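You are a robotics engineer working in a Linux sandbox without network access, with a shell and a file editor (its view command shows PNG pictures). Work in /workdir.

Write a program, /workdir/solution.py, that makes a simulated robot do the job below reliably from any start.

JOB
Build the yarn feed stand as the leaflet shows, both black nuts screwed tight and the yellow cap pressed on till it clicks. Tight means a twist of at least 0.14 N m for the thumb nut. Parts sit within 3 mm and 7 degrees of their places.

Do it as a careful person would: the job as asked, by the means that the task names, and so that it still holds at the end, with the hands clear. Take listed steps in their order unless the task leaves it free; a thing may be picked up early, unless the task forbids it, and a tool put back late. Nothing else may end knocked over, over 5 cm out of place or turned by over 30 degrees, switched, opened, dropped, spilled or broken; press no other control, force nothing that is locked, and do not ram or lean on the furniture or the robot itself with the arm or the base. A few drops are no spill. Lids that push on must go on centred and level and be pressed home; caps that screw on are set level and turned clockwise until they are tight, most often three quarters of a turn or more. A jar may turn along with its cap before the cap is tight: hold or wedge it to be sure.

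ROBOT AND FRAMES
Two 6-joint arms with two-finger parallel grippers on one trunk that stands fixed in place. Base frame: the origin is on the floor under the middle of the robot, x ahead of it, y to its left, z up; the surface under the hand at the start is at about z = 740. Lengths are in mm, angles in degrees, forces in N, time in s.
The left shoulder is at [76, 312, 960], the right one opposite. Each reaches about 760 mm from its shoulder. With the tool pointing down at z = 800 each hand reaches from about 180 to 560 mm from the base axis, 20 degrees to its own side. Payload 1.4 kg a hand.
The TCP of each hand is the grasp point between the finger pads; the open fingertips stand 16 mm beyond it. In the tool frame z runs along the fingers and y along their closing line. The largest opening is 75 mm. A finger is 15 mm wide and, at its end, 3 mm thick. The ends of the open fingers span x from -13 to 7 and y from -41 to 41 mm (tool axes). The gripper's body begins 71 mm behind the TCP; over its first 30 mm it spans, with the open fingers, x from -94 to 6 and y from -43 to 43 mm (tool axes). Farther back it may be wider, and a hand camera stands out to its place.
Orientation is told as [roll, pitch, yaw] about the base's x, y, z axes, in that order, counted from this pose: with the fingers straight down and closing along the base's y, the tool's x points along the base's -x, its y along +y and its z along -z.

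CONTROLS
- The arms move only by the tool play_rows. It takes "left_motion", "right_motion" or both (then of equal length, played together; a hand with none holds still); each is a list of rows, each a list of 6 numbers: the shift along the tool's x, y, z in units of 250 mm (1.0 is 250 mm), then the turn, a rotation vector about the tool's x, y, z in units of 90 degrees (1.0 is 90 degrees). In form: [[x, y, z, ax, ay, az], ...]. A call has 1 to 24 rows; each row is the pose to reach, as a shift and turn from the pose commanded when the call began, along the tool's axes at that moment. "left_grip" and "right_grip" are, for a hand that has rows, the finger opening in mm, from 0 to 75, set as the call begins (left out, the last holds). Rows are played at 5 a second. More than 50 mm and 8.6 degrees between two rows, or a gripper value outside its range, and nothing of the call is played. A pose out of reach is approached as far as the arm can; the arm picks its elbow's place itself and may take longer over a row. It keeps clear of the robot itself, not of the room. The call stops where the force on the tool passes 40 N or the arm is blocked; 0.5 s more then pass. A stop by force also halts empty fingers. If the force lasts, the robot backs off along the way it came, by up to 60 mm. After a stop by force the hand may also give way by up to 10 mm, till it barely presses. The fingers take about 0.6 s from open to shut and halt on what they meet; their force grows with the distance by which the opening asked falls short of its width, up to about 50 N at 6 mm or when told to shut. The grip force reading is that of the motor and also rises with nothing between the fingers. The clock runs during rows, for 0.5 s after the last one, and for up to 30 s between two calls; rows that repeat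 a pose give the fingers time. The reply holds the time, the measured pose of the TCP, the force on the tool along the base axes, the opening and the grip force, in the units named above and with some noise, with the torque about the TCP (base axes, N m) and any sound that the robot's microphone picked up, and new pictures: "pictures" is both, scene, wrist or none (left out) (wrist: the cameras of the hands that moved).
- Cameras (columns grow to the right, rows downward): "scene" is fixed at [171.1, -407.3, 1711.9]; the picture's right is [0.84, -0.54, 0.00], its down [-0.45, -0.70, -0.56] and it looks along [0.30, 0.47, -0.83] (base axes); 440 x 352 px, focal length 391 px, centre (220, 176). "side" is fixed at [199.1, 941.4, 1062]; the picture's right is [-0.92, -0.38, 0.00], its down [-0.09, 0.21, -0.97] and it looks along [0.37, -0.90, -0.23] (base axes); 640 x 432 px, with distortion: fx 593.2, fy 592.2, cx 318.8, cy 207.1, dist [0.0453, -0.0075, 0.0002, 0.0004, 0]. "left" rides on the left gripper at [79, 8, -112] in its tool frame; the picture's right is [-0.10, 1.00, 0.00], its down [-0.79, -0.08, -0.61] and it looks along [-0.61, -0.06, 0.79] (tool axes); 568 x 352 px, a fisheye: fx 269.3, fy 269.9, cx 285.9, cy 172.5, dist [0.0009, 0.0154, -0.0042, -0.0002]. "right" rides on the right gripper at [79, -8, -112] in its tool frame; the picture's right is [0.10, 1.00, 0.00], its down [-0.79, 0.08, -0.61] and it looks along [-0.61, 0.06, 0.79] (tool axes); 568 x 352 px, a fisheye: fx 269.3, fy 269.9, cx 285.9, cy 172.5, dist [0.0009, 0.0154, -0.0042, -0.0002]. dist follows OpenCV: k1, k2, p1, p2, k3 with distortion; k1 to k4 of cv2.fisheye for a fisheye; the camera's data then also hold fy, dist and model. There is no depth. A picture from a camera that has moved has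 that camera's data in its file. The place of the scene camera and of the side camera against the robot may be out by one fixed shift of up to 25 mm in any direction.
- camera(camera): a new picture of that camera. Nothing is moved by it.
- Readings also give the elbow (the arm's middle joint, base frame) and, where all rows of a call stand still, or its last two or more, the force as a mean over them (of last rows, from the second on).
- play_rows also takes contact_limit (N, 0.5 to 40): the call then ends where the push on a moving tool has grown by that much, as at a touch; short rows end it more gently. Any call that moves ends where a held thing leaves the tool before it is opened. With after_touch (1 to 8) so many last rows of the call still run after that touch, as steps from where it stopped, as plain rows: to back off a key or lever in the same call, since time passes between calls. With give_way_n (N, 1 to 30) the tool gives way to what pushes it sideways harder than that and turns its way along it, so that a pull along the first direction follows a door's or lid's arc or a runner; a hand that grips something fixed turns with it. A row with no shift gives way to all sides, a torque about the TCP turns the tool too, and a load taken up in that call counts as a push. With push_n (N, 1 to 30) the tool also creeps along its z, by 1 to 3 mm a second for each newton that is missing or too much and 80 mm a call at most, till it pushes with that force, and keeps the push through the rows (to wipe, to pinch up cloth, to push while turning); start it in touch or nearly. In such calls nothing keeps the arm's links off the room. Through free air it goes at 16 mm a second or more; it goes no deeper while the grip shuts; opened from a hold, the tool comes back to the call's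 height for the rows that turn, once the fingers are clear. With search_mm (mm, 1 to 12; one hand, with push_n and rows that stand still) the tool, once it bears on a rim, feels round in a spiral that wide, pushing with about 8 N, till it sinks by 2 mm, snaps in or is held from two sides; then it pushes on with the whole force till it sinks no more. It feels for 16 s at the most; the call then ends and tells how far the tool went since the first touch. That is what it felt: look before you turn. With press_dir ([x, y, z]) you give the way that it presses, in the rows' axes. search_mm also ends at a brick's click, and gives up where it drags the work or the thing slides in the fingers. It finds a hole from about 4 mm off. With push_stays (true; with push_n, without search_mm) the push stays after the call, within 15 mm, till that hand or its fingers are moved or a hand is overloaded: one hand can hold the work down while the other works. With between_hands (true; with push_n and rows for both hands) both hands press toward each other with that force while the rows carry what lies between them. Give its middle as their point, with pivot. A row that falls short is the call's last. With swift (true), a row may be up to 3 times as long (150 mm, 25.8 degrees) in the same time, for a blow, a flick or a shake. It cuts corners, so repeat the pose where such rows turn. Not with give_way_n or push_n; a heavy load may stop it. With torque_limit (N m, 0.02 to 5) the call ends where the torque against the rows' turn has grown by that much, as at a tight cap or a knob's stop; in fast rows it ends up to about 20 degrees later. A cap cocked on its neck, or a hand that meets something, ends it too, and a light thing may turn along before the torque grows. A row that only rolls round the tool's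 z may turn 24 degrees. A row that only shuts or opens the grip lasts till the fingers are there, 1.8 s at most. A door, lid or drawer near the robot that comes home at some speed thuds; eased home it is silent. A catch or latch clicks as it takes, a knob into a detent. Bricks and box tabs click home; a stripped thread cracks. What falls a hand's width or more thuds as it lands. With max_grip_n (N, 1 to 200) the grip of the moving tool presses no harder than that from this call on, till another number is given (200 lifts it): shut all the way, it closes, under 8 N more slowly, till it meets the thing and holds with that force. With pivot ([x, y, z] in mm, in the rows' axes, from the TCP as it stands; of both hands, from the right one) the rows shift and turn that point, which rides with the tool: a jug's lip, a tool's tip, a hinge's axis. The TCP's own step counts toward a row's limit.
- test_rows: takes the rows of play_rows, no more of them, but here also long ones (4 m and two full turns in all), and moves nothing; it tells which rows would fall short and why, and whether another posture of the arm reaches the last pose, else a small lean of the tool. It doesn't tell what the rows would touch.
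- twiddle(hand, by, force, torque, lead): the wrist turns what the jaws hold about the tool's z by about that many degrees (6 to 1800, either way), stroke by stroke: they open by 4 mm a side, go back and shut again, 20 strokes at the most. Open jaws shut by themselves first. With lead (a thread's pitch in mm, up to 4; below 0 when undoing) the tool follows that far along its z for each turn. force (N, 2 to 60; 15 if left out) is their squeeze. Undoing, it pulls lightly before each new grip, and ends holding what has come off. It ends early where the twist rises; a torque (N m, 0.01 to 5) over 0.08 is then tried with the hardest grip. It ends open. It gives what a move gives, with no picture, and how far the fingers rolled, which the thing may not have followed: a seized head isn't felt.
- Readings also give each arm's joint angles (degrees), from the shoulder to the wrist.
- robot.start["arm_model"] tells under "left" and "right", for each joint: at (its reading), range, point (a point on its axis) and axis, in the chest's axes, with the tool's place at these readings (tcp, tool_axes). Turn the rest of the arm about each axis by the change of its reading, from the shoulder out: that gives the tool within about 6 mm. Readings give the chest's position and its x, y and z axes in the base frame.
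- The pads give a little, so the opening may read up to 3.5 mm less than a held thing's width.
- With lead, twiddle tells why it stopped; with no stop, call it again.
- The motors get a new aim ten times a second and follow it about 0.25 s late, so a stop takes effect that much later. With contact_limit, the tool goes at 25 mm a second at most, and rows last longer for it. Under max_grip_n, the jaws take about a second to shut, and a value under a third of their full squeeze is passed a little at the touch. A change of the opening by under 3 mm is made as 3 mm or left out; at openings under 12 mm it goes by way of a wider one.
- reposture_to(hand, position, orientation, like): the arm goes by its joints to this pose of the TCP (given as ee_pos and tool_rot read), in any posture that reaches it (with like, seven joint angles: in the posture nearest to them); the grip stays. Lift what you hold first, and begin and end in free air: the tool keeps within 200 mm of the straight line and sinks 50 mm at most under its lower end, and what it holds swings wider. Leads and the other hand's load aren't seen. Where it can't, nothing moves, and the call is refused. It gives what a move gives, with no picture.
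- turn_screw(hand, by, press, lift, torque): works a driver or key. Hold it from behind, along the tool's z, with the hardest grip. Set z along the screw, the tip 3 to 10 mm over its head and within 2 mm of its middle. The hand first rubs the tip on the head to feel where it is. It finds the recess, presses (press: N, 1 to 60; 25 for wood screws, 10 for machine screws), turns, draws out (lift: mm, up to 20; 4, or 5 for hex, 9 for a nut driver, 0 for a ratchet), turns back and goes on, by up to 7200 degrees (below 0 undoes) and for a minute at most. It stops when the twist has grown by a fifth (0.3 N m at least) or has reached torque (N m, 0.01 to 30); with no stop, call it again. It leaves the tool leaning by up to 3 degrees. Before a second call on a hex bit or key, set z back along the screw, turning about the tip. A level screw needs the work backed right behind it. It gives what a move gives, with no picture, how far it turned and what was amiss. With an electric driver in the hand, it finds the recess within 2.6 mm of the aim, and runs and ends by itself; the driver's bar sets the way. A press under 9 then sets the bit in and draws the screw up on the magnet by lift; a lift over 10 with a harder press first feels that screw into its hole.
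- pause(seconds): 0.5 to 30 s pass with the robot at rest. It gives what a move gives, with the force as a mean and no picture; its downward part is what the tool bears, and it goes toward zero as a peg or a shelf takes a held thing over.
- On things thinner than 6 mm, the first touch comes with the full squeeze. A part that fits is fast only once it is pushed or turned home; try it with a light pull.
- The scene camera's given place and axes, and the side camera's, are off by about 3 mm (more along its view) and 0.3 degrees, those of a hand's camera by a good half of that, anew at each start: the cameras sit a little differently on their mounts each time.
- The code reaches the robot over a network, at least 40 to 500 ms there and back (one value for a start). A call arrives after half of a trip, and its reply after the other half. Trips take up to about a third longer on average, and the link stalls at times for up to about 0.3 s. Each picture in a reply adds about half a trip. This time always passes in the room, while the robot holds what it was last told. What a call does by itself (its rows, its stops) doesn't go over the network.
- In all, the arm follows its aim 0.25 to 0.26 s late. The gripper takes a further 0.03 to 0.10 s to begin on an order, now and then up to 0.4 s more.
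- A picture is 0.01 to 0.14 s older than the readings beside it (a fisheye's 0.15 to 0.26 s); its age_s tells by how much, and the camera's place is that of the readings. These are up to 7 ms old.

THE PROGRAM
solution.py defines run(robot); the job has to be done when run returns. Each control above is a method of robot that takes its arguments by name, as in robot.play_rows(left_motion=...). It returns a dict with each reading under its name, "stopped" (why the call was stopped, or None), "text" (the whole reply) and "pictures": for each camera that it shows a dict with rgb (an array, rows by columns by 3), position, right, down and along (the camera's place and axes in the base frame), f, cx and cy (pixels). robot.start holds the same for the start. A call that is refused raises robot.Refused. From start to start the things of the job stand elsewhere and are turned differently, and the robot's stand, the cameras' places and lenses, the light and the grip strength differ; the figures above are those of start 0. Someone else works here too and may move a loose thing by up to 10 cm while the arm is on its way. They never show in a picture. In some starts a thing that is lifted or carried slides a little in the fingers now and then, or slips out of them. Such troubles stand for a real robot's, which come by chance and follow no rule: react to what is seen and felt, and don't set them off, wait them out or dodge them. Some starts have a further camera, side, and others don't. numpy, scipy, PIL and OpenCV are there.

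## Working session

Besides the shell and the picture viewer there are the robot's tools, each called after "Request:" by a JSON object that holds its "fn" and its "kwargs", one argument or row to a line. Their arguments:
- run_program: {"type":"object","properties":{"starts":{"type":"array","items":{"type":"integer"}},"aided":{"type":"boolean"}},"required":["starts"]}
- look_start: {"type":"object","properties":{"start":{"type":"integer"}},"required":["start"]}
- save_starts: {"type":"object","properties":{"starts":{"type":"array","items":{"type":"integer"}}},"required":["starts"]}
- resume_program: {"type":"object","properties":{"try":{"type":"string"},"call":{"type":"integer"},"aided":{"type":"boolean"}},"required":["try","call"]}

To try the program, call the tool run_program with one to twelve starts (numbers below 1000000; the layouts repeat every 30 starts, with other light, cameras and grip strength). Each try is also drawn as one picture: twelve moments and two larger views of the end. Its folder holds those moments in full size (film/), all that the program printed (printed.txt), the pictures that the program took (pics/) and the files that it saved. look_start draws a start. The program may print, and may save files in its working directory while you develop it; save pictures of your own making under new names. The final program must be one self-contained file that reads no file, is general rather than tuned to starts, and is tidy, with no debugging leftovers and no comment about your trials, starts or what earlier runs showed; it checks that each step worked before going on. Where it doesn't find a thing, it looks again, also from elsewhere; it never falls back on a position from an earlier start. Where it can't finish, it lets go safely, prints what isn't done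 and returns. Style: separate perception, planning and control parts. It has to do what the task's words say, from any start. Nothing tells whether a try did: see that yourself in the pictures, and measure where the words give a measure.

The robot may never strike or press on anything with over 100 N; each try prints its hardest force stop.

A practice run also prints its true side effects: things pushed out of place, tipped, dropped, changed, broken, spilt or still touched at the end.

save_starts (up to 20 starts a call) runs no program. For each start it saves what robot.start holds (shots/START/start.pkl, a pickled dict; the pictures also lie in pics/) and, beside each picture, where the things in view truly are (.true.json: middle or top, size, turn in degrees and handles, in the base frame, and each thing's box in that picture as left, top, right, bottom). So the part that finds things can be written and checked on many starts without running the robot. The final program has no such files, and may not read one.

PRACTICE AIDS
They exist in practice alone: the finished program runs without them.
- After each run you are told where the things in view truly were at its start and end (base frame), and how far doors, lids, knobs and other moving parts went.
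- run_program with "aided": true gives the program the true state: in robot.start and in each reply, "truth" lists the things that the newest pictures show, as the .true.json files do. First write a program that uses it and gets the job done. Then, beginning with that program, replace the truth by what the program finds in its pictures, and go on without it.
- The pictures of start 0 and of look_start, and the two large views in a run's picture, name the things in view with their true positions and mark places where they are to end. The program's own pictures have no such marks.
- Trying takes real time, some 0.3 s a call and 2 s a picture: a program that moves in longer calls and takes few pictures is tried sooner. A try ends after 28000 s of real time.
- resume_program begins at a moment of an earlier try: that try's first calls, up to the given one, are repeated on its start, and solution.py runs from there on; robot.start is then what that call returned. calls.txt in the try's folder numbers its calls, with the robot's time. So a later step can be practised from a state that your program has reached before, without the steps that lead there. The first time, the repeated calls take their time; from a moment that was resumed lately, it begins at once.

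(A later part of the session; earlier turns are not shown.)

```bash
cd /workdir; cat src/f_job.py
```

```text
# ======================================================================================
# Job
# ======================================================================================

def note(*words):
    pass


class Job:
    """The leaflet's steps. Each is tried several times, and looked at before the next begins."""

    RESISTING, TIGHT = 0.15, 0.28  # N m as read; the wrist's own friction makes up to 0.1 of it

    def __init__(self, robot):
        self.rig = Rig(robot)
        self.world, self.arms = self.rig.world, self.rig.arms
        self.base, self.mast = self.world.one("base"), self.world.one("mast")
        self.steps = self.leaflet()

    def leaflet(self):
        """The steps in their order: the kind of part, the side it is taken from, its place, how it is fitted."""
        def pair(kind, name, spots, mouth, rest, fit):
            return [(kind, side, Place(f"{side} {name}", side, self.base, spots[side], mouth, rest), fit) for side in spots]

        steps, height = [], COLLAR_TOP + 0.4
        for kind in ("tension disc", "wax ring", "brass weight"):
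            steps += pair(kind, "post", POSTS, POST_TOP, height, self.drop_on)
            height += SHAPES[kind].height + 0.3
        steps += pair("thumb nut", "post", POSTS, POST_TOP, SHAFT_TOP, self.screw_on)
        steps += pair("cone seat", "spindle", SPINDLES, SPINDLE_TOP, PLATE_TOP + 0.8, self.drop_on)
        for kind, side, source in (("red cone", "left", "right"), ("blue cone", "right", "left")):
            place = Place(f"{side} spindle", side, self.base, SPINDLES[side], SPINDLE_TOP, PLATE_TOP + 12.5)
            steps.append((kind, source, place, self.drop_on))
        return steps + [
            ("mast", "right", Place("socket", "right", self.base, SOCKET, SOCKET_TOP, PLATE_TOP + 1), self.drop_on),
            ("guide bar", "left", Place("mast", "right", self.mast, (0, 0), TENON_TOP, MAST_SHOULDER, PIN_TOP), self.lay_on),
            ("cap", "right", Place("mast", "right", self.mast, (0, 0), PIN_TOP, TENON_TOP), self.press_on)]

    def build(self):
        self.survey()
        while self.steps:
            self.carry_out(*self.steps[0])
            self.steps.pop(0)

    def carry_out(self, kind, side, place, fit):
        last = None
        for _ in range(12):
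            try:
                if last:
                    self.recover(place, put_down=isinstance(last, BadGrip))
                return fit(self.choose(kind, side, place), place)
            except Trouble as trouble:
                print(f"{kind}: {trouble}")
                last = trouble
        raise Trouble(f"the {kind} could not be fitted")

    def recover(self, place, put_down):
        """Frees the hands after a trouble and takes note of what they have lost."""
        for arm in self.arms.values():
            arm.ease()
            thing = self.world.held(arm.hand)
            if thing and thing.slipped_out():
                arm.grip(handling_of(thing).opening)
                if np.linalg.norm(place.offset(thing)[:2]) < 8 and place.height(thing) < place.tip + 10:
                    self.lodge(thing, place, place.rest)
                else:
                    thing.lose()
            elif thing:
                for _ in range(4):
                    if self.world.room_round(thing, thing.pose) < 12:
                        arm.rise(22)
            lost = [thing.last_seen for thing in self.world.things if not thing.known and thing.last_seen is not None]
            near_lost = any(np.linalg.norm(point - arm.hand.pose[:3, 3]) < 180 for point in lost)
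            if not self.world.held(arm.hand) and (near_lost or arm.plan.clearance(arm.hand.joints[None])[0] < 15):
                arm.grip(max(arm.hand.opening + 16, 42))
                arm.back_off(45)
        for arm in self.arms.values():
            if put_down and self.world.held(arm.hand):
                self.put_down(arm, self.world.held(arm.hand))

    def leave(self):
        """Stands down what the hands still hold, and takes them clear."""
        if any(thing.held_by() for thing in self.world.things):
            with suppress(Trouble):
                self.recover(self.steps[0][2], put_down=True)
        for arm in self.arms.values():
            with suppress(Trouble):
                self.retire(arm)

    def retire(self, *arms):
        for arm in arms:
            if np.abs(arm.hand.joints - arm.plan.home()).max() > 5 * DEG:
                arm.travel(arm.plan.home())

    # ---------------------------------------------------------------- finding

    def survey(self):
        for yaw, tilt, x, y in ((0, 0, 290, 220), (-20, 8, 410, 120)):
            for arm in self.arms.values():
                side = arm.plan.outward
                tool = upright([x, y * side, TABLE_Z + 220], yaw * side * DEG) @ pose(tilted(tilt * DEG), [0, 0, 0])
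                arm.travel(arm.reach(tool), opening=0)
                self.rig.look(arm)
        self.retire(*self.arms.values())
        self.search(self.world.things)

    def search(self, things):
        """Looks over the table until these things are known, beginning where a missing one was last seen."""
        spots = [np.array([x, y, TABLE_Z]) for x in (330, 500, 670) for y in range(-400, 401, 160)]
        missing = [thing for thing in things if not thing.known]
        last = [np.r_[thing.last_seen[:2], TABLE_Z] for thing in missing if thing.last_seen is not None]
        spots.sort(key=lambda spot: np.linalg.norm(spot - (last + [[500, 0, TABLE_Z]])[0]))
        for spot in last + spots:
            self.verify()
            if all(thing.known for thing in things):
                return
            note("search", [thing.kind for thing in things if not thing.known], spot)
            self.look_over(spot, distance=300)
        self.verify()

    def verify(self):
        """Looks from elsewhere at what has been seen only once, and forgets it unless it is there."""
        for thing in self.world.things:
            for distance in (220, 280):
                if thing.known and thing.only_from is not None:
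                    note("verify", thing.kind, thing.pose[:3, 3])
                    self.look_over(thing.pose[:3, 3], distance=distance, across=thing.pose[:3, 3] - thing.only_from)
            if thing.known and thing.only_from is not None:
                thing.lose()

    def look_over(self, spot, **wishes):
        arm = self.nearest_arm(spot)
        self.retire(self.rig.other(arm))
        self.view(arm, spot, height=170, **wishes)
        self.rig.look(arm)

    def nearest_arm(self, point):
        return self.arms["left" if point[1] > 0 else "right"]

    def choose(self, kind, side, place):
        """The part of this kind that is in hand or at the place, or else the loose one farthest to this side."""
        for thing in self.world.all(kind):
            if thing.held_by() or thing.place is place:
                return thing
        self.search([self.base, *self.world.all(kind)])
        loose = [thing for thing in self.world.all(kind) if thing.loose()]
        if not (loose and self.base.known):
            raise Trouble(f"no {kind if self.base.known else 'base'} is to be seen")
        return max(loose, key=lambda thing: thing.pose[1, 3] * self.arms[side].plan.outward)

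    def view(self, arm, target, **wishes):
        """Turns a hand's camera on the target; empty fingers are shut, to be out of the way."""
        arm.travel(arm.plan.viewpoint(target, **wishes), opening=0)

    def watch(self, arm, target):
        """Brings the other hand's camera to where it sees the target across this hand's line of sight."""
        self.view(self.rig.other(arm), target, across=target - arm.hand.camera[:3, 3])

    def look_at_held(self, arm, thing, carrier=None):
        """Finds out how the thing lies in the fingers now, and against what it is to go on; it may have slid."""
        seen, carrier_seen = False, not carrier
        if carrier:
            carrier.nudged()
        for attempt, share in enumerate((0.1, 0.1, 1.0, 2.0)):
            if attempt:
                self.watch(arm, thing.pose[:3, 3])
            thing.loosen(thing.play() * share)
            sights = self.rig.look(*self.arms.values())
            seen, carrier_seen = sights.get(thing), carrier_seen or sights.get(carrier)
            note("held", thing.kind, seen, carrier_seen, untwist(invert(arm.hand.pose) @ thing.pose)[:3], arm.hand.opening, round(thing.doubt(carrier or arm.hand), 2))
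            if seen and carrier_seen and (not carrier or thing.doubt(carrier) < 1.2):
                return
        if not seen:
            raise BadGrip(f"the {thing.kind} is not to be made out in the fingers")
        if not carrier_seen:
            raise Trouble(f"the {carrier.kind} is not to be made out")

    # ---------------------------------------------------------------- taking

    def taker(self, thing, place=None):
        """An arm, a handling and a grip to take the thing with and to bring it to the place, or None."""
        arms, options = sorted(self.arms.values(), key=lambda arm: -arm.plan.outward * thing.pose[1, 3]), []
        for rank, (handling, arm) in enumerate(product(handlings_of(thing), arms)):
            if not any(cost < rank + 1 for cost, *_ in options):
                grip, cost = arm.plan.grasp(thing, handling, place)
                options.append((cost + rank, arm, handling, grip))
        cost, *best = min(options, key=lambda option: option[0])
        note("taker", [round(option[0], 1) for option in options])
        return best if np.isfinite(cost) else None

    def fetch(self, thing, place=None):
        """Takes the thing with an arm that can also bring it to its place, and gives that arm."""
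        if thing.held_by():
            return self.arms[thing.held_by().side]
        for _ in range(4):
            if found := self.taker(thing, place):
                arm, handling, grip = found
                note("plan", arm.side, thing.kind, round(np.arccos(-grip[2, 2]) / DEG))
                self.retire(self.rig.other(arm))
                self.approach(arm, thing, handling, grip)
                self.take(arm, thing, handling)
                return arm
            if self.taker(thing):
                self.move_aside(thing, lambda: self.taker(thing, place))
            else:
                self.move_aside(self.obstacle(thing), lambda: self.taker(thing))
        raise Trouble(f"the {thing.kind} is out of reach")

    def obstacle(self, wanted):
        """The loose thing without which the wanted one could be taken."""
        loose = [thing for thing in self.world.things if thing.loose() and thing is not wanted]
        for thing in sorted(loose, key=lambda thing: np.linalg.norm((thing.pose - wanted.pose)[:3, 3])):
            with thing.supposed(shift()):
                if self.taker(wanted):
                    return thing
        wanted.lose()
        raise Trouble(f"the {wanted.kind} is out of reach")

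    def move_aside(self, thing, helps):
        """Stands the thing on a spot where that helps with room to spare."""
        def helps_at(frame):
            with thing.supposed(frame):
                return helps()

        for spot in bare_spots(self.world, thing)[:60]:
            if (all(helps_at(shift(x, y) @ spot.resting) for x, y in product((-25, 25), repeat=2))
                    and self.taker(thing, spot)):
                note("aside", thing.kind, spot.resting[:3, 3])
                return self.set_down(self.fetch(thing, spot), thing, spot)
        raise Trouble(f"there is no better spot for the {thing.kind}")

    def approach(self, arm, thing, handling, grip):
        """Brings the open fingers round the thing."""
        def look(needed):
            before, seen = thing.pose, self.rig.look(arm).get(thing)
            if thing.known and (seen is False or needed and not seen):
                thing.lose()
            if not thing.known or np.linalg.norm((thing.pose - before)[:3, 3]) > 25:
                raise Trouble(f"the {thing.kind} is not where it was")

        goal = arm.reach(thing.pose @ grip)
        run_ins = np.interp(-(thing.pose @ grip)[2, 2], [0.25, 0.65], [1.3, 2.5])  # a level camera has to be low
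        arm.travel(goal - run_ins * arm.run_in(goal), opening=handling.opening)
        look(needed=True)
        for _ in range(4):
            down = arm.swing(apply(thing.pose @ grip, FINGERTIP))
            above = shift(*(down / down[2] * (5 if handling.grounded else 0)))
            arm.settle(arm.reach(above @ thing.pose @ grip))
            look(needed=False)
            miss = (invert(above @ thing.pose @ grip) @ arm.hand.pose)[:3, 3]
            note("take", thing.kind, miss)
            if np.linalg.norm(miss) < (3 if handling.grounded else 2):
                break
        if handling.grounded:
            arm.dip(0.7 * DEG + 8 / -down[2])

    def take(self, arm, thing, handling):
        """Shuts the fingers on the thing and lifts it."""
        hand = arm.hand
        arm.grip(0, max_grip_n=handling.squeeze)
        hand.strained()
        turn = askew(thing, hand.pose)
        if abs(turn) > 6 * DEG:
            pivot = shift(*apply(hand.pose, FINGERTIP))
            thing.put(None, pivot @ upright([0, 0, 0], turn) @ invert(pivot) @ thing.pose, spread((4, 4, 0.5), DEG))
        thing.loosen(thing.shape.sliding(thing.pose, 2, 4 * DEG) + spread(0, (0.3 * DEG, 0.3 * DEG, 0)))
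        seen = self.rig.look(arm).get(thing)
        note("  shut", seen, hand.opening, (invert(hand.pose) @ thing.pose)[:3, 3])
        if not (thing.known and abs(hand.opening - handling.width + 1) < 4):
            raise Trouble(f"the fingers did not get the {thing.kind}")
        thing.centred_in(hand)
        if handling.grounded and thing.shape.rests_flat(thing.pose):
            hand.touches(FINGERTIP, thing.shape.ground(thing.pose))
        thing.pass_to(hand)
        start = hand.pose
        for height in (10, 22, 40) if thing is self.mast else (20,):
            arm.steer(shift(z=height) @ start, pace=7.0)
            note("  lifted", (hand.pose - start)[:3, 3], untwist(invert(start) @ hand.pose)[3:] / DEG)
        hand.strained()

    def put_down(self, arm, thing):
        """Stands the held thing on the table, if there is a spot for it with this grip."""
        grip = invert(thing.pose) @ arm.hand.pose
        for spot in bare_spots(self.world, thing):
            frames = turned(thing.shape, spot.resting)
            if arm.plan.placing_cost(frames, [grip], spot, handling_of(thing).opening).min() < 3:
                return self.set_down(arm, thing, spot)

    def set_down(self, arm, thing, spot):
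        frame = spot.resting @ arm.plan.facing(thing, handling_of(thing), spot)
        self.retire(self.rig.other(arm))
        self.hover(arm, thing, shift(z=12) @ frame)
        with suppress(BadGrip):
            self.look_at_held(arm, thing)
        self.bring(arm, thing, shift(z=6) @ frame)
        self.bring(arm, thing, shift(z=-3) @ frame, learn=False)
< truncated lines 299-327 >
...    self.look_at_held(arm, thing, place.carrier)

    def engage(self, arm, thing, place, facing, depth=6.0, enough=3.0):
        """Brings the thing's foot past the tip of its place, feeling round where it lands on the rim."""
        def entered():
            past = place.tip - place.height(thing)
            if 0.3 * enough < past < enough + 2:
                place.carrier.nudged()
                arm.hand.strained()
                self.rig.look(*self.arms.values())
            note("   entered?", place.offset(thing)[:2], round(past, 1), round(place.tip - place.height(thing), 1), arm.force)
            return place.tip - place.height(thing) > enough

        aside = np.zeros(2)
        for attempt in range(1, 13):
            self.bring(arm, thing, place.frame(place.tip - depth) @ shift(*aside) @ facing, learn=False)
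            if entered():
                return
            aside = np.clip(aside - 0.5 * place.offset(thing)[:2], -3, 3)
            for widest in (2.0, 2.6):
                arm.rub(thing.pose[:3, 3], place.frame(0)[:3, 3], 1.5, widest)
                if entered():
                    return
            self.bring(arm, thing, place.frame(place.tip + 6) @ facing)
            if attempt % 2 == 0:
                self.watch(arm, place.frame(place.tip)[:3, 3])
            self.look_at_held(arm, thing, place.carrier)
        raise BadGrip(f"the {thing.kind} does not go on")

    def lower(self, arm, thing, place, facing):
        """Takes the thing down its axis until it rests or goes no farther."""
        stride = 12
        for _ in range(6):
            height = place.offset(thing)[2]
            goal = place.frame(place.rest + max(height - stride, -2.5)) @ facing
            arm.glide(goal @ invert(thing.pose) @ arm.hand.pose, pace=6)
            note("   lower", place.offset(thing), arm.force)
            if place.offset(thing)[2] > max(4, height - stride + 6):
                arm.rub(thing.pose[:3, 3], place.frame(0)[:3, 3], 2.5, 2.0)
                note("   rub", place.offset(thing), arm.force)
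            if place.offset(thing)[2] < 3 or place.offset(thing)[2] > height - 6:
                return
            stride = 28

    def lodge(self, thing, place, height):
        """From now on the thing belongs to its place, and is expected at this height on its axis."""
        yaw = yaw_of(invert(place.frame(0)) @ thing.pose) if thing.kind == "guide bar" else 0.0
        thing.put(place.carrier, upright([*place.at, height], wrap(yaw, np.pi)),
                  spread((0.4, 0.4, 1.0), (DEG, DEG, 2 * DEG * (thing.kind == "guide bar"))))
        thing.place, thing.seated, thing.last_seat = place, False, (place.carrier, thing.local, place)

    def check_on(self, arm, thing, place, leeway):
        """Makes sure by sight that the held thing is on its axis and may be let go."""
        arm.ease()
        arm.hand.strained()
        self.look_at_held(arm, thing, place.carrier)
        note("check on", place.offset(thing))
        if np.linalg.norm(place.offset(thing)) > leeway:
            raise Trouble(f"the {thing.kind} has not gone on")

    def let_go(self, arm, opening):
        arm.ease()
        arm.grip(opening)
        arm.hand.strained()

    def confirm(self, arm, thing, place, leeway=3.0):
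        """Makes sure by sight that the thing is on its axis, level, and down to within the leeway."""
        place.carrier.nudged()
        for _ in range(4):
            seen = self.rig.look(*self.arms.values()).get(thing)
            note("confirm", seen, place.offset(thing), round(lean_of(thing.pose) / DEG, 1))
            if seen and (np.abs(place.offset(thing)) < (4, 4, leeway)).all() and lean_of(thing.pose) < 7 * DEG:
                thing.seated = True
                return
            target = apply(thing.pose, thing.shape.centre)
            self.retire(self.rig.other(arm))
            self.view(arm, target)
            self.watch(arm, target)
        thing.lose()
        raise Trouble(f"the {thing.kind} does not sit on the {place.name}")

    def drop_on(self, thing, place):
        """Fits a part that slides home by its own weight."""
        arm, handling = self.nearest_arm(thing.pose[:3, 3]), handling_of(thing)
        if thing.place is not place:
            arm = self.fetch(thing, place)
            facing = arm.plan.facing(thing, handling, place)
            self.present(arm, thing, place, facing)
            self.engage(arm, thing, place, facing)
            self.lower(arm, thing, place, facing)
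            if thing is self.mast:
                self.check_on(arm, thing, place, leeway=8)
            self.lodge(thing, place, place.rest)
            self.let_go(arm, handling.opening)
            arm.back_off(30)
        self.confirm(arm, thing, place)

    # ---------------------------------------------------------------- the nuts

    def screw_on(self, nut, place):
        arm, handling = self.arms[place.side], handling_of(nut)
        if nut.place is place:
            self.confirm(arm, nut, place, leeway=9)
        else:
            arm = self.fetch(nut, place)
            self.start_thread(arm, nut, place, handling)
        self.run_down(arm, nut, place, handling)
        arm.back_off(30)
        self.confirm(arm, nut, place)

    def start_thread(self, arm, nut, place, handling):
        grip, start, end = arm.plan.stroke(place.frame(place.mouth), [invert(nut.pose) @ arm.hand.pose], handling.opening)
        facing = upright([0, 0, 0], (start + 2 * end) / 3 if start - end < 90 * DEG else (start + end) / 2 + 20 * DEG)
        self.present(arm, nut, place, facing)
        self.engage(arm, nut, place, facing, depth=4.5, enough=1.5)
        self.retire(self.rig.other(arm))
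        height, grip = place.height(nut), invert(nut.pose) @ arm.hand.pose
        self.lodge(nut, place, height)
        arm.check(arm.orbit(place.frame(height - 4), grip, end + wrap(yaw_of(facing) - end), end, 8 * DEG))
        self.let_go(arm, handling.opening)

    def run_down(self, arm, nut, place, handling):
        """Turns the nut stroke by stroke until it is tight."""
        grip, start, end = arm.plan.stroke(place.frame(place.rest), handling.grips, handling.opening)
        note("stroke", round(np.arccos(-grip[2, 2]) / DEG), round((start - end) / DEG))
        height, turned, unseen = place.height(nut), 0.0, 2 * np.pi
        if np.linalg.norm((arm.hand.pose - nut.pose)[:3, 3]) > 20:
            self.retire(self.rig.other(arm))
            goal = arm.reach(place.frame(height) @ upright([0, 0, 0], start) @ grip)
            arm.travel(goal - 2.5 * arm.run_in(goal), opening=handling.opening)
            self.rig.look(arm)
            arm.settle(arm.reach(place.frame(height) @ upright([0, 0, 0], start) @ grip))
        while turned < 10 * 2 * np.pi:
            self.regrip(arm, place.frame(height), grip, start)
            if unseen > 1.9 * np.pi:
                nut.loosen(spread((0.2, 0.2, 1.5), 0))
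                if self.rig.look(arm).get(nut):
                    height, unseen = place.height(nut), 0.0
                note("  nut at", round(height, 2), unseen)
            self.pinch(arm, handling, 30)
            resists = self.turn(arm, place.frame(height - 1), grip, start, end, height < place.rest + 2)
            arm.grip(handling.opening)
            turned, unseen = turned + start - end, unseen + start - end
            height -= THREAD_PITCH * (start - end) / (2 * np.pi)
            due, height = height < place.rest - 0.5, max(height, place.rest)
            self.lodge(nut, place, height)
            if resists or due:
                self.regrip(arm, place.frame(height), grip, (start + end) / 2 + 15 * DEG)
                if self.tighten(arm, place.frame(height), handling):
                    return
        raise Trouble("the nut does not get tight")

    def regrip(self, arm, axis, grip, yaw):
        """Takes the open fingers back round the nut."""
        now = invert(axis) @ arm.hand.pose
        start = yaw + wrap(np.arctan2(-now[0, 1], now[1, 1]) - yaw + 80 * DEG) - 80 * DEG
        goal = axis @ upright([0, 0, 0], yaw) @ grip
        off = untwist(invert(axis @ upright([0, 0, 0], start) @ grip) @ arm.hand.pose)
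        if np.linalg.norm(off[:3]) > 5 or np.linalg.norm(off[3:]) > 4 * DEG:
            arm.glide(axis @ upright([0, 0, 4], start) @ grip)
        arm.check(arm.orbit(axis @ shift(z=1), grip, start, yaw, 14 * DEG))
        for _ in range(3):
            note("  back", (invert(goal) @ arm.hand.pose)[:3, 3])
            if np.linalg.norm((invert(goal) @ arm.hand.pose)[:3, 3]) < 3.2:
                return
            arm.settle(arm.reach(goal))

    def pinch(self, arm, handling, squeeze):
        arm.grip(0, max_grip_n=squeeze)
        if abs(arm.hand.opening - handling.width + 1) > 4:
            arm.grip(handling.opening)
            raise Trouble("the fingers have shut on nothing")

    def turn(self, arm, axis, grip, start, end, wary):
        """One stroke; a wary one goes in short stages and ends where the nut resists. Tells whether it did."""
        for a, b in pairwise(np.linspace(start, end, 5 if wary else 2)):
            stopped = arm.orbit(axis, grip, a, b)
            astray = (invert(axis @ upright([0, 0, 0], b) @ grip) @ arm.hand.pose)[:3, 3]
            note("  turned", round(b / DEG), arm.torque[2], astray, arm.hand.opening)
            if stopped or (wary and (arm.torque[2] > self.RESISTING or np.linalg.norm(astray) > 6)):
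                return True
        return False

    def tighten(self, arm, axis, handling):
        """Twists with the hardest grip, a little more at a time so that the thread is safe. Tells if it holds."""
        self.pinch(arm, handling, 200)
        joints, grip, twists = arm.hand.joints, invert(axis) @ arm.hand.pose, []
        for ahead in np.arange(1.2, 9, 0.5) * DEG:
            goal = arm.plan.solve(axis @ upright([0, 0, 0], -ahead) @ grip, joints, arm.hand.slack)[0]
            arm.check(arm.play([arm.leading(joints, goal)] * 3))
            twists.append(arm.torque[2])
            if len(twists) > 1 and min(twists[-2:]) > self.TIGHT or len(twists) > 5 and max(twists) < self.RESISTING:
                break
        note("  tighten", np.array(twists))
        arm.grip(handling.opening)
        return np.median(twists[-3:]) > self.TIGHT - 0.03

    # ---------------------------------------------------------------- the bar and the cap

    def pass_on(self, giver, bar, place):
        """The other hand takes the bar by its faces, the only way in which it can reach the mast's top."""
        taker = self.rig.other(giver)
        frame, grip = taker.plan.meeting(giver.plan, bar, BAR_BY_FACES, place)
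        note("meeting", frame[:3, 3], round(yaw_of(frame) / DEG), untwist(grip))
        self.retire(taker)
        giver.travel(self.holding(giver, bar, frame))
        taker.travel(taker.reach(bar.pose @ grip @ shift(z=-55)), opening=60)
        self.look_at_held(giver, bar)
        for back in (25, 0, 0, 0):
            taker.steer(bar.pose @ grip @ shift(z=-back))
            self.rig.look(*self.arms.values())
            miss = untwist(invert(bar.pose @ grip) @ taker.hand.pose)
            note("  reach", miss[:3], miss[3:] / DEG)
            if np.linalg.norm(miss[:3]) < 3.5:
                break
        taker.grip(0, max_grip_n=BAR_BY_FACES.squeeze)
        note("  shut", taker.hand.opening)
        if abs(taker.hand.opening - BAR_BY_FACES.width) > 4:
            taker.grip(60)
            taker.back_off(45)
            raise Trouble("the second hand did not get the bar")
        giver.grip(44)
        bar.pass_to(taker.hand)
        giver.back_off(40)
        taker.hand.strained()
        bar.loosen(spread((2, 2, 2), 2 * DEG))
        self.look_at_held(taker, bar)
        return taker

    def lay_on(self, bar, place):
        arm = self.nearest_arm(bar.pose[:3, 3])
        if bar.place is not place:
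            arm = self.fetch(bar)
            if arm.hand.opening > BAR_BY_FACES.width + 5:
                arm = self.pass_on(arm, bar, place)
            facing = arm.plan.facing(bar, BAR_BY_FACES, place)
            self.present(arm, bar, place, facing)
            self.engage(arm, bar, place, facing)
            self.find_tenon(arm, bar, place, facing)
            self.lower(arm, bar, place, facing)
            self.check_on(arm, bar, place, leeway=6)
            self.lodge(bar, place, place.rest)
            self.let_go(arm, BAR_BY_FACES.opening)
            arm.back_off(45)
        self.confirm(arm, bar, place)

    def find_tenon(self, arm, bar, place, facing):
        """With the pin through the bar's hole, feels round until the hole drops over the tenon."""
        for attempt in range(12):
            arm.glide(place.frame(place.mouth - 4) @ facing @ invert(bar.pose) @ arm.hand.pose, pace=4)
            note("   tenon", place.offset(bar)[:2], round(place.mouth - place.height(bar), 1), arm.force)
            if place.height(bar) > place.mouth - 3:
                arm.rub(bar.pose[:3, 3], place.frame(0)[:3, 3], 1.5, (2.0, 2.6, 3.2)[attempt % 3])
                note("   rub", place.offset(bar)[:2], round(place.mouth - place.height(bar), 1), arm.force)
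            if place.height(bar) < place.mouth - 3:
                return
            if attempt % 3 == 2:
                self.look_at_held(arm, bar, place.carrier)
        raise Trouble("the bar does not go over the tenon")

    def press_on(self, cap, place):
        arm, handling, clicks = self.arms[place.side], handling_of(cap), self.rig.clicks
        if cap.place is place:
            self.confirm(arm, cap, place, leeway=5)
            grip, cost = arm.plan.grasp(cap, handling)
            self.retire(self.rig.other(arm))
            self.approach(arm, cap, handling, grip)
        else:
            arm = self.fetch(cap, place)
            facing = arm.plan.facing(cap, handling, place)
            self.present(arm, cap, place, facing)
            self.engage(arm, cap, place, facing)
        point = cap.pose[:3, 3]
        self.pinch(arm, handling, 200)
        for force in range(4, 33, 2):
            stopped = arm.play(arm.plan.steps([arm.aim, arm.bearing_down(point, [0, 0, -force])], 8, 3 * DEG))
            note("  press", force, arm.force, arm.torque)
            if self.rig.clicks > clicks or stopped:
                break
        if self.rig.clicks == clicks and cap.held_by():
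            self.check_on(arm, cap, place, leeway=4)
        self.lodge(cap, place, place.rest)
        self.let_go(arm, handling.opening)
        arm.back_off(30)
        self.confirm(arm, cap, place)
        if self.rig.clicks == clicks:
            raise Trouble("the cap has not clicked")


def run(robot):
    job = Job(robot)
    try:
        job.build()
    except Trouble as trouble:
        print(f"Giving up: {trouble}.")
        for kind, _, place, _ in job.steps:
            print(f"Not done: {kind} on the {place.name}.")
    job.leave()
```

```bash
cd /workdir; sed -n 296,330p src/f_job.py; cat src/e_control.py
```

```text
            self.look_at_held(arm, thing)
        self.bring(arm, thing, shift(z=6) @ frame)
        self.bring(arm, thing, shift(z=-3) @ frame, learn=False)
        note("set down", (invert(frame) @ thing.pose)[:3, 3], round(lean_of(thing.pose) / DEG, 1))
        thing.put(None, frame, thing.shape.sliding(frame, 3, 3 * DEG))
        self.let_go(arm, handling_of(thing).opening)
        arm.back_off(35)
        if not self.rig.look(*self.arms.values()).get(thing):
            thing.lose()
            raise Trouble(f"the {thing.kind} does not stand where it was put")

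    # ---------------------------------------------------------------- fitting

    def holding(self, arm, thing, frame):
        return arm.reach(frame @ invert(thing.pose) @ arm.hand.pose)

    def hover(self, arm, thing, frame):
        goal = self.holding(arm, thing, frame)
        arm.travel(goal - arm.run_in(goal))

    def bring(self, arm, thing, frame, **options):
        """A fine move that brings the held thing straight down to this pose."""
        arm.settle(self.holding(arm, thing, frame), (invert(arm.hand.pose) @ thing.pose)[:3, 3], **options)

    def present(self, arm, thing, place, facing):
        """Holds the thing just over its place, with both cameras on it."""
        self.retire(self.rig.other(arm))
        self.hover(arm, thing, place.frame(place.tip + 8) @ facing)
        self.watch(arm, place.frame(place.tip)[:3, 3])
        self.look_at_held(arm, thing)
        self.bring(arm, thing, place.frame(place.tip + 6) @ facing)
        self.look_at_held(arm, thing, place.carrier)

    def engage(self, arm, thing, place, facing, depth=6.0, enough=3.0):
        """Brings the thing's foot past the tip of its place, feeling round where it lands on the rim."""


# ======================================================================================
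# Control
# ======================================================================================

class Arm:
    """Moves one arm by joint angles. Each joint trails its aim by its friction, which is allowed for."""

    ROW_UNITS = np.repeat([250.0, np.pi / 2], 3)
    LAG = np.radians([0.35, 1.3, 0.75, 0.8, 0.65, 0.55])
    STIFFNESS = np.array([80.0, 80.0, 80.0, 10.0, 10.0, 10.0])  # N m per radian
    SHOULDER = np.eye(6)[1]

    def __init__(self, rig, side):
        self.rig, self.side = rig, side
        self.hand, self.plan = rig.world.hands[side], Planner(rig.world, side)
        self.chain = self.hand.chain
        self.command, self.aim, self.uplift = read_tool(rig.robot.start, side), self.chain.rest, np.zeros(6)
        self.read(rig.robot.start)
        # Every fine move ends with the joints running in these senses; the trim makes up for what they still trail.
        self.senses, self.trim = np.array([self.plan.outward, 1, -1, -1, self.plan.outward, 1]), np.zeros(6)

    def read(self, reply):
        self.joint_angles = reply[self.side + "_joint angles"]
        self.measured = read_tool(reply, self.side)
        joints = self.chain.solve(self.measured, np.radians(self.joint_angles)[Chain.JOINTS])[0]
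        self.hand.moved(joints, self.aim, reply[self.side + "_gripper_width"])
        self.force = np.array(reply.get(self.side + "_mean force", reply[self.side + "_ft_force"]))
        self.torque = np.array(reply[self.side + "_wrist_torque"])

    def lag(self, joints):
        """How far the joints trail a moving aim; the shoulder's friction grows with the arm's stretch."""
        return np.where(self.SHOULDER, 3 * DEG * max(0.3, self.hand.levers(joints)[1]), self.LAG)

    def pushing(self, joints, point, force):
        """How far the aim has to lie beyond the joints for a point of the tool to push with this force."""
        return np.asarray(force) @ self.chain.jacobian(joints, point)[:3] / 1000 / self.STIFFNESS

    def carrying(self, joints):
        """What is added to the aim to bear the held thing's weight."""
        if not (thing := self.rig.world.held(self.hand)):
            return np.zeros(6)
        middle = apply(invert(self.hand.pose) @ thing.pose, thing.shape.centre)
        return self.pushing(joints, middle, WEIGHTS.get(thing.kind, 0) * UP)

    def play(self, aims, opening=None, **options):
        """Plays one row for each of the joint aims, or more where one would be too long. Tells why it stopped."""
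        if opening is not None:
            options[self.side + "_grip"] = float(np.clip(opening, 0, 75))
        scale, uplift = 3 if options.get("swift") else 1, self.carrying(aims[-1])
        aims = self.plan.steps([self.aim + self.uplift - uplift, *aims], 46 * scale, 8 * DEG * scale, least=1)
        for first in range(0, len(aims), 24):
            part = aims[first:first + 24]
            tools = self.chain.forward(part + uplift)
            options[self.side + "_motion"] = (untwist(invert(self.command) @ tools) / self.ROW_UNITS).tolist()
            reply = self.rig.play_rows(**options)
            self.command, self.aim, self.uplift = tools[-1], part[-1], uplift
            self.rig.read(reply)
            if reply["stopped"] or "out of reach" in reply["text"]:
                for arm in self.rig.arms.values():
                    arm.regain()
                stopped = reply["stopped"] or "a pose was out of reach"
                held_by_friction = "blocked" in stopped and np.abs(aims[-1] - self.hand.joints).max() < 3 * DEG
                return None if held_by_friction else stopped
        return None

    def regain(self):
        """After a call that has ended early the commanded pose is unknown, so it is set to the measured one."""
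        self.command, self.aim, self.uplift = self.measured, self.hand.joints, np.zeros(6)
        turn = Rotation.from_matrix(self.measured[:3, :3] @ TOOL_DOWN).as_euler("xyz", degrees=True)
        with suppress(self.rig.robot.Refused):
            self.rig.read(self.rig.robot.reposture_to(hand=self.side, position=self.measured[:3, 3].tolist(),
                                                      orientation=turn.tolist(), like=list(self.joint_angles)))

    def check(self, stopped):
        if stopped:
            raise Trouble(f"the {self.side} arm did not finish a move: {stopped}")

    def follow(self, corners, pace=35.0, rest=2, **options):
        """Runs the aim through the corners at so many mm a row."""
        path = list(self.plan.steps([self.aim, *corners], pace, min(pace / 5, 7) * DEG))
        self.check(self.play(path + path[-1:] * rest, **options))

    def leading(self, start, end):
        """The aim that takes the joints from the start to the end against their friction."""
        return end + self.lag(end) * np.clip((end - start) / (0.4 * DEG), -1, 1)

    def travel(self, goal, **options):
        """Follows a clear route, slowly where it is near things, since fast joints stray from it."""
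        legs = [(a, b) for a, b in pairwise([self.hand.joints] + self.plan.route(goal)) if np.abs(b - a).max() > 1e-6]
        aims = self.plan.steps([self.aim] * 2 + [self.leading(a, b) for a, b in legs], 8.5, 1.7 * DEG)
        rows = np.cumsum(1 / np.clip(self.plan.clearance(aims) // 11, 1, 4))
        self.follow(aims[np.diff(np.ceil(rows), append=np.inf) > 0], **options)

    def grip(self, opening, **options):
        self.play([self.aim] * 2, opening, **options)

    def run_in(self, goal, point=(0, 0, 0)):
        """A turn of every joint, each in its usual sense, that brings a point of the tool straight down."""
        slope = self.chain.jacobian(goal, point)[:3] * self.senses * DEG * np.array([[2.0], [2.0], [0.25]])
        usual = [0.7, 3.2, 1.0, 1.0, 1.3, 1.2]
        fit = lsq_linear(np.vstack([slope, np.eye(6)]), np.r_[0, 0, -6, usual], (0.6, 5))
        return fit.x * self.senses * DEG

    def settle(self, goal, point=(0, 0, 0), learn=True, **options):
        """Backs off upward and runs in to the goal, always alike, so that the joints trail alike."""
        lag = self.senses * self.lag(goal)
        back, end = goal - self.run_in(goal, point) - lag, goal + lag + self.trim
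        path = list(self.plan.steps([self.aim, back], 22, 4 * DEG)) + [back] * 2
        path += list(np.linspace(back, end, 7)[1:]) + [end] * 2 + [goal + (end - goal) / 3] * 2
        self.check(self.play(path, **options))
        if learn and np.abs(goal - self.hand.joints).max() < 1.5 * DEG:
            self.trim = np.clip(self.trim + 0.3 * (goal - self.hand.joints), -0.6 * DEG, 0.6 * DEG)

    def ease(self, **options):
        """Takes the strain off the arm where it stands."""
        self.follow([self.hand.joints], pace=15, **options)

    def reach(self, tool):
        """The readings at which a fine move leaves the tool truly at this pose."""
        slack = -np.clip(self.senses * self.LAG + self.trim, -0.45 * DEG, 0.45 * DEG)
        joints, reached = self.plan.solve(tool, slack=slack, reserve=0.4)
        if not reached:
            raise Trouble(f"a pose is out of the {self.side} arm's reach")
        return joints

    def trace(self, tools, rest=2, **options):
        """Plays one row for each of these poses of the tool."""
        joints = [self.hand.joints]
        for tool in tools:
            joints.append(self.plan.solve(tool, joints[-1], self.hand.slack)[0])
        aims = [self.leading(joints[max(0, i - 2)], joints[i]) for i in range(1, len(joints))]
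        first = joints[0] + 0.7 * (aims[min(1, len(aims) - 1)] - joints[min(2, len(aims))])
        path = list(self.plan.steps([self.aim, first], 25, 7 * DEG)) + aims
        return self.play(path + path[-1:] * rest, **options)

    def glide(self, tool, pace=10.0, **options):
        """Takes the tool along a straight line to a nearby pose."""
        way = untwist(invert(self.hand.pose) @ tool)
        count = int(max(np.linalg.norm(way[:3]) / pace, np.linalg.norm(way[3:]) / (4 * DEG))) + 1
        self.check(self.trace(self.hand.pose @ twist(np.outer(np.arange(1, count + 1) / count, way)), **options))

    def orbit(self, axis, grip, start, end, step=12 * DEG, **options):
        """Turns a grip about the z of a frame, from one yaw to another, slowing toward both ends."""
        times = np.linspace(0, 1, int(abs(end - start) / step) + 3)[1:]
        yaws = start + (end - start) * (times - 0.7 * np.sin(2 * np.pi * times) / (2 * np.pi))
        return self.trace(axis @ upright([0, 0, 0], yaws) @ grip, swift=True, **options)

    def steer(self, tool, **options):
        """Glides to a pose and then makes up for what the joints have trailed."""
        self.glide(tool, **options)
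        for _ in range(2):
            if np.linalg.norm((tool - self.hand.pose)[:3, 3]) > 3:
                joints, goal = self.hand.joints, self.plan.solve(tool, self.hand.joints, self.hand.slack)[0]
                aims = np.array([self.aim + goal - joints, self.leading(joints, goal)])
                self.follow([np.where(goal > joints, aims.max(0), aims.min(0))], pace=10)

    def rise(self, height):
        self.steer(shift(z=height) @ self.hand.pose, pace=7.0)

    def back_off(self, length):
        self.glide(self.hand.pose @ shift(z=-length))

    def swing(self, point):
        """How a point of the base frame that rides with the tool moves as the shoulder alone turns downward."""
        return self.chain.jacobian(self.hand.joints, apply(invert(self.hand.pose), point))[:3, 1]

    def dip(self, angle):
        """Turns the shoulder alone; the other joints' friction keeps them where they are."""
        self.follow([self.hand.joints + (angle + self.lag(self.hand.joints)) * self.SHOULDER], pace=3.0)

    def bearing_down(self, point, force):
        """The aim with which a point of the base frame, riding with the tool, presses with this force."""
        joints = self.hand.joints
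        return joints + self.lag(joints) * self.SHOULDER + self.pushing(joints, apply(invert(self.hand.pose), point), force)

    def rub(self, point, towards, press, widest):
        """Bears down lightly at a point while a growing force to the side goes round, to feel for a way in."""
        turns = np.arange(21) * 2 * np.pi / 7 + RANDOM.uniform(0, 2 * np.pi)
        sizes = np.linspace(0.4, 1, len(turns)) * widest
        forces = np.c_[sizes * np.cos(turns), sizes * np.sin(turns), np.full(len(turns), -press)]
        joints = self.hand.joints
        centring = self.plan.solve(shift(*(towards - point)[:2]) @ self.hand.pose, joints, self.hand.slack)[0] - joints
        aims = list(self.bearing_down(point, np.vstack([forces, [[0, 0, -press]], [[0, 0, -0.5]] * 2])) + centring)
        self.check(self.play(aims, swift=True))


class Rig:
    """The robot with both arms and the picture of the world that its readings and cameras feed."""

    def __init__(self, robot):
        self.robot, self.world = robot, World(robot.start)
        self.arms = {side: Arm(self, side) for side in self.world.hands}
        self.clicks = 0

    def other(self, arm):
        return next(other for other in self.arms.values() if other is not arm)

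    def play_rows(self, **arguments):
        try:
            return self.robot.play_rows(**arguments)
        except self.robot.Refused as refusal:
            raise Trouble(f"a move was refused: {refusal}") from refusal

    def read(self, reply):
        for arm in self.arms.values():
            arm.read(reply)
        self.clicks += any(sound in reply.get("heard", "") for sound in ("click", "snap"))

    def views(self, *arms):
        """Pictures from these hands, taken once they are at rest."""
        reply = self.play_rows(pictures="wrist", **{arm.side + "_motion": [[0.0] * 6] * 2 for arm in arms})
        self.read(reply)
        return [View(reply["pictures"][arm.side], arm.hand) for arm in arms]

    def look(self, *arms):
        """Updates the world. Gives True for things seen, False for those that should have been."""
        return self.world.survey(self.views(*arms))
```

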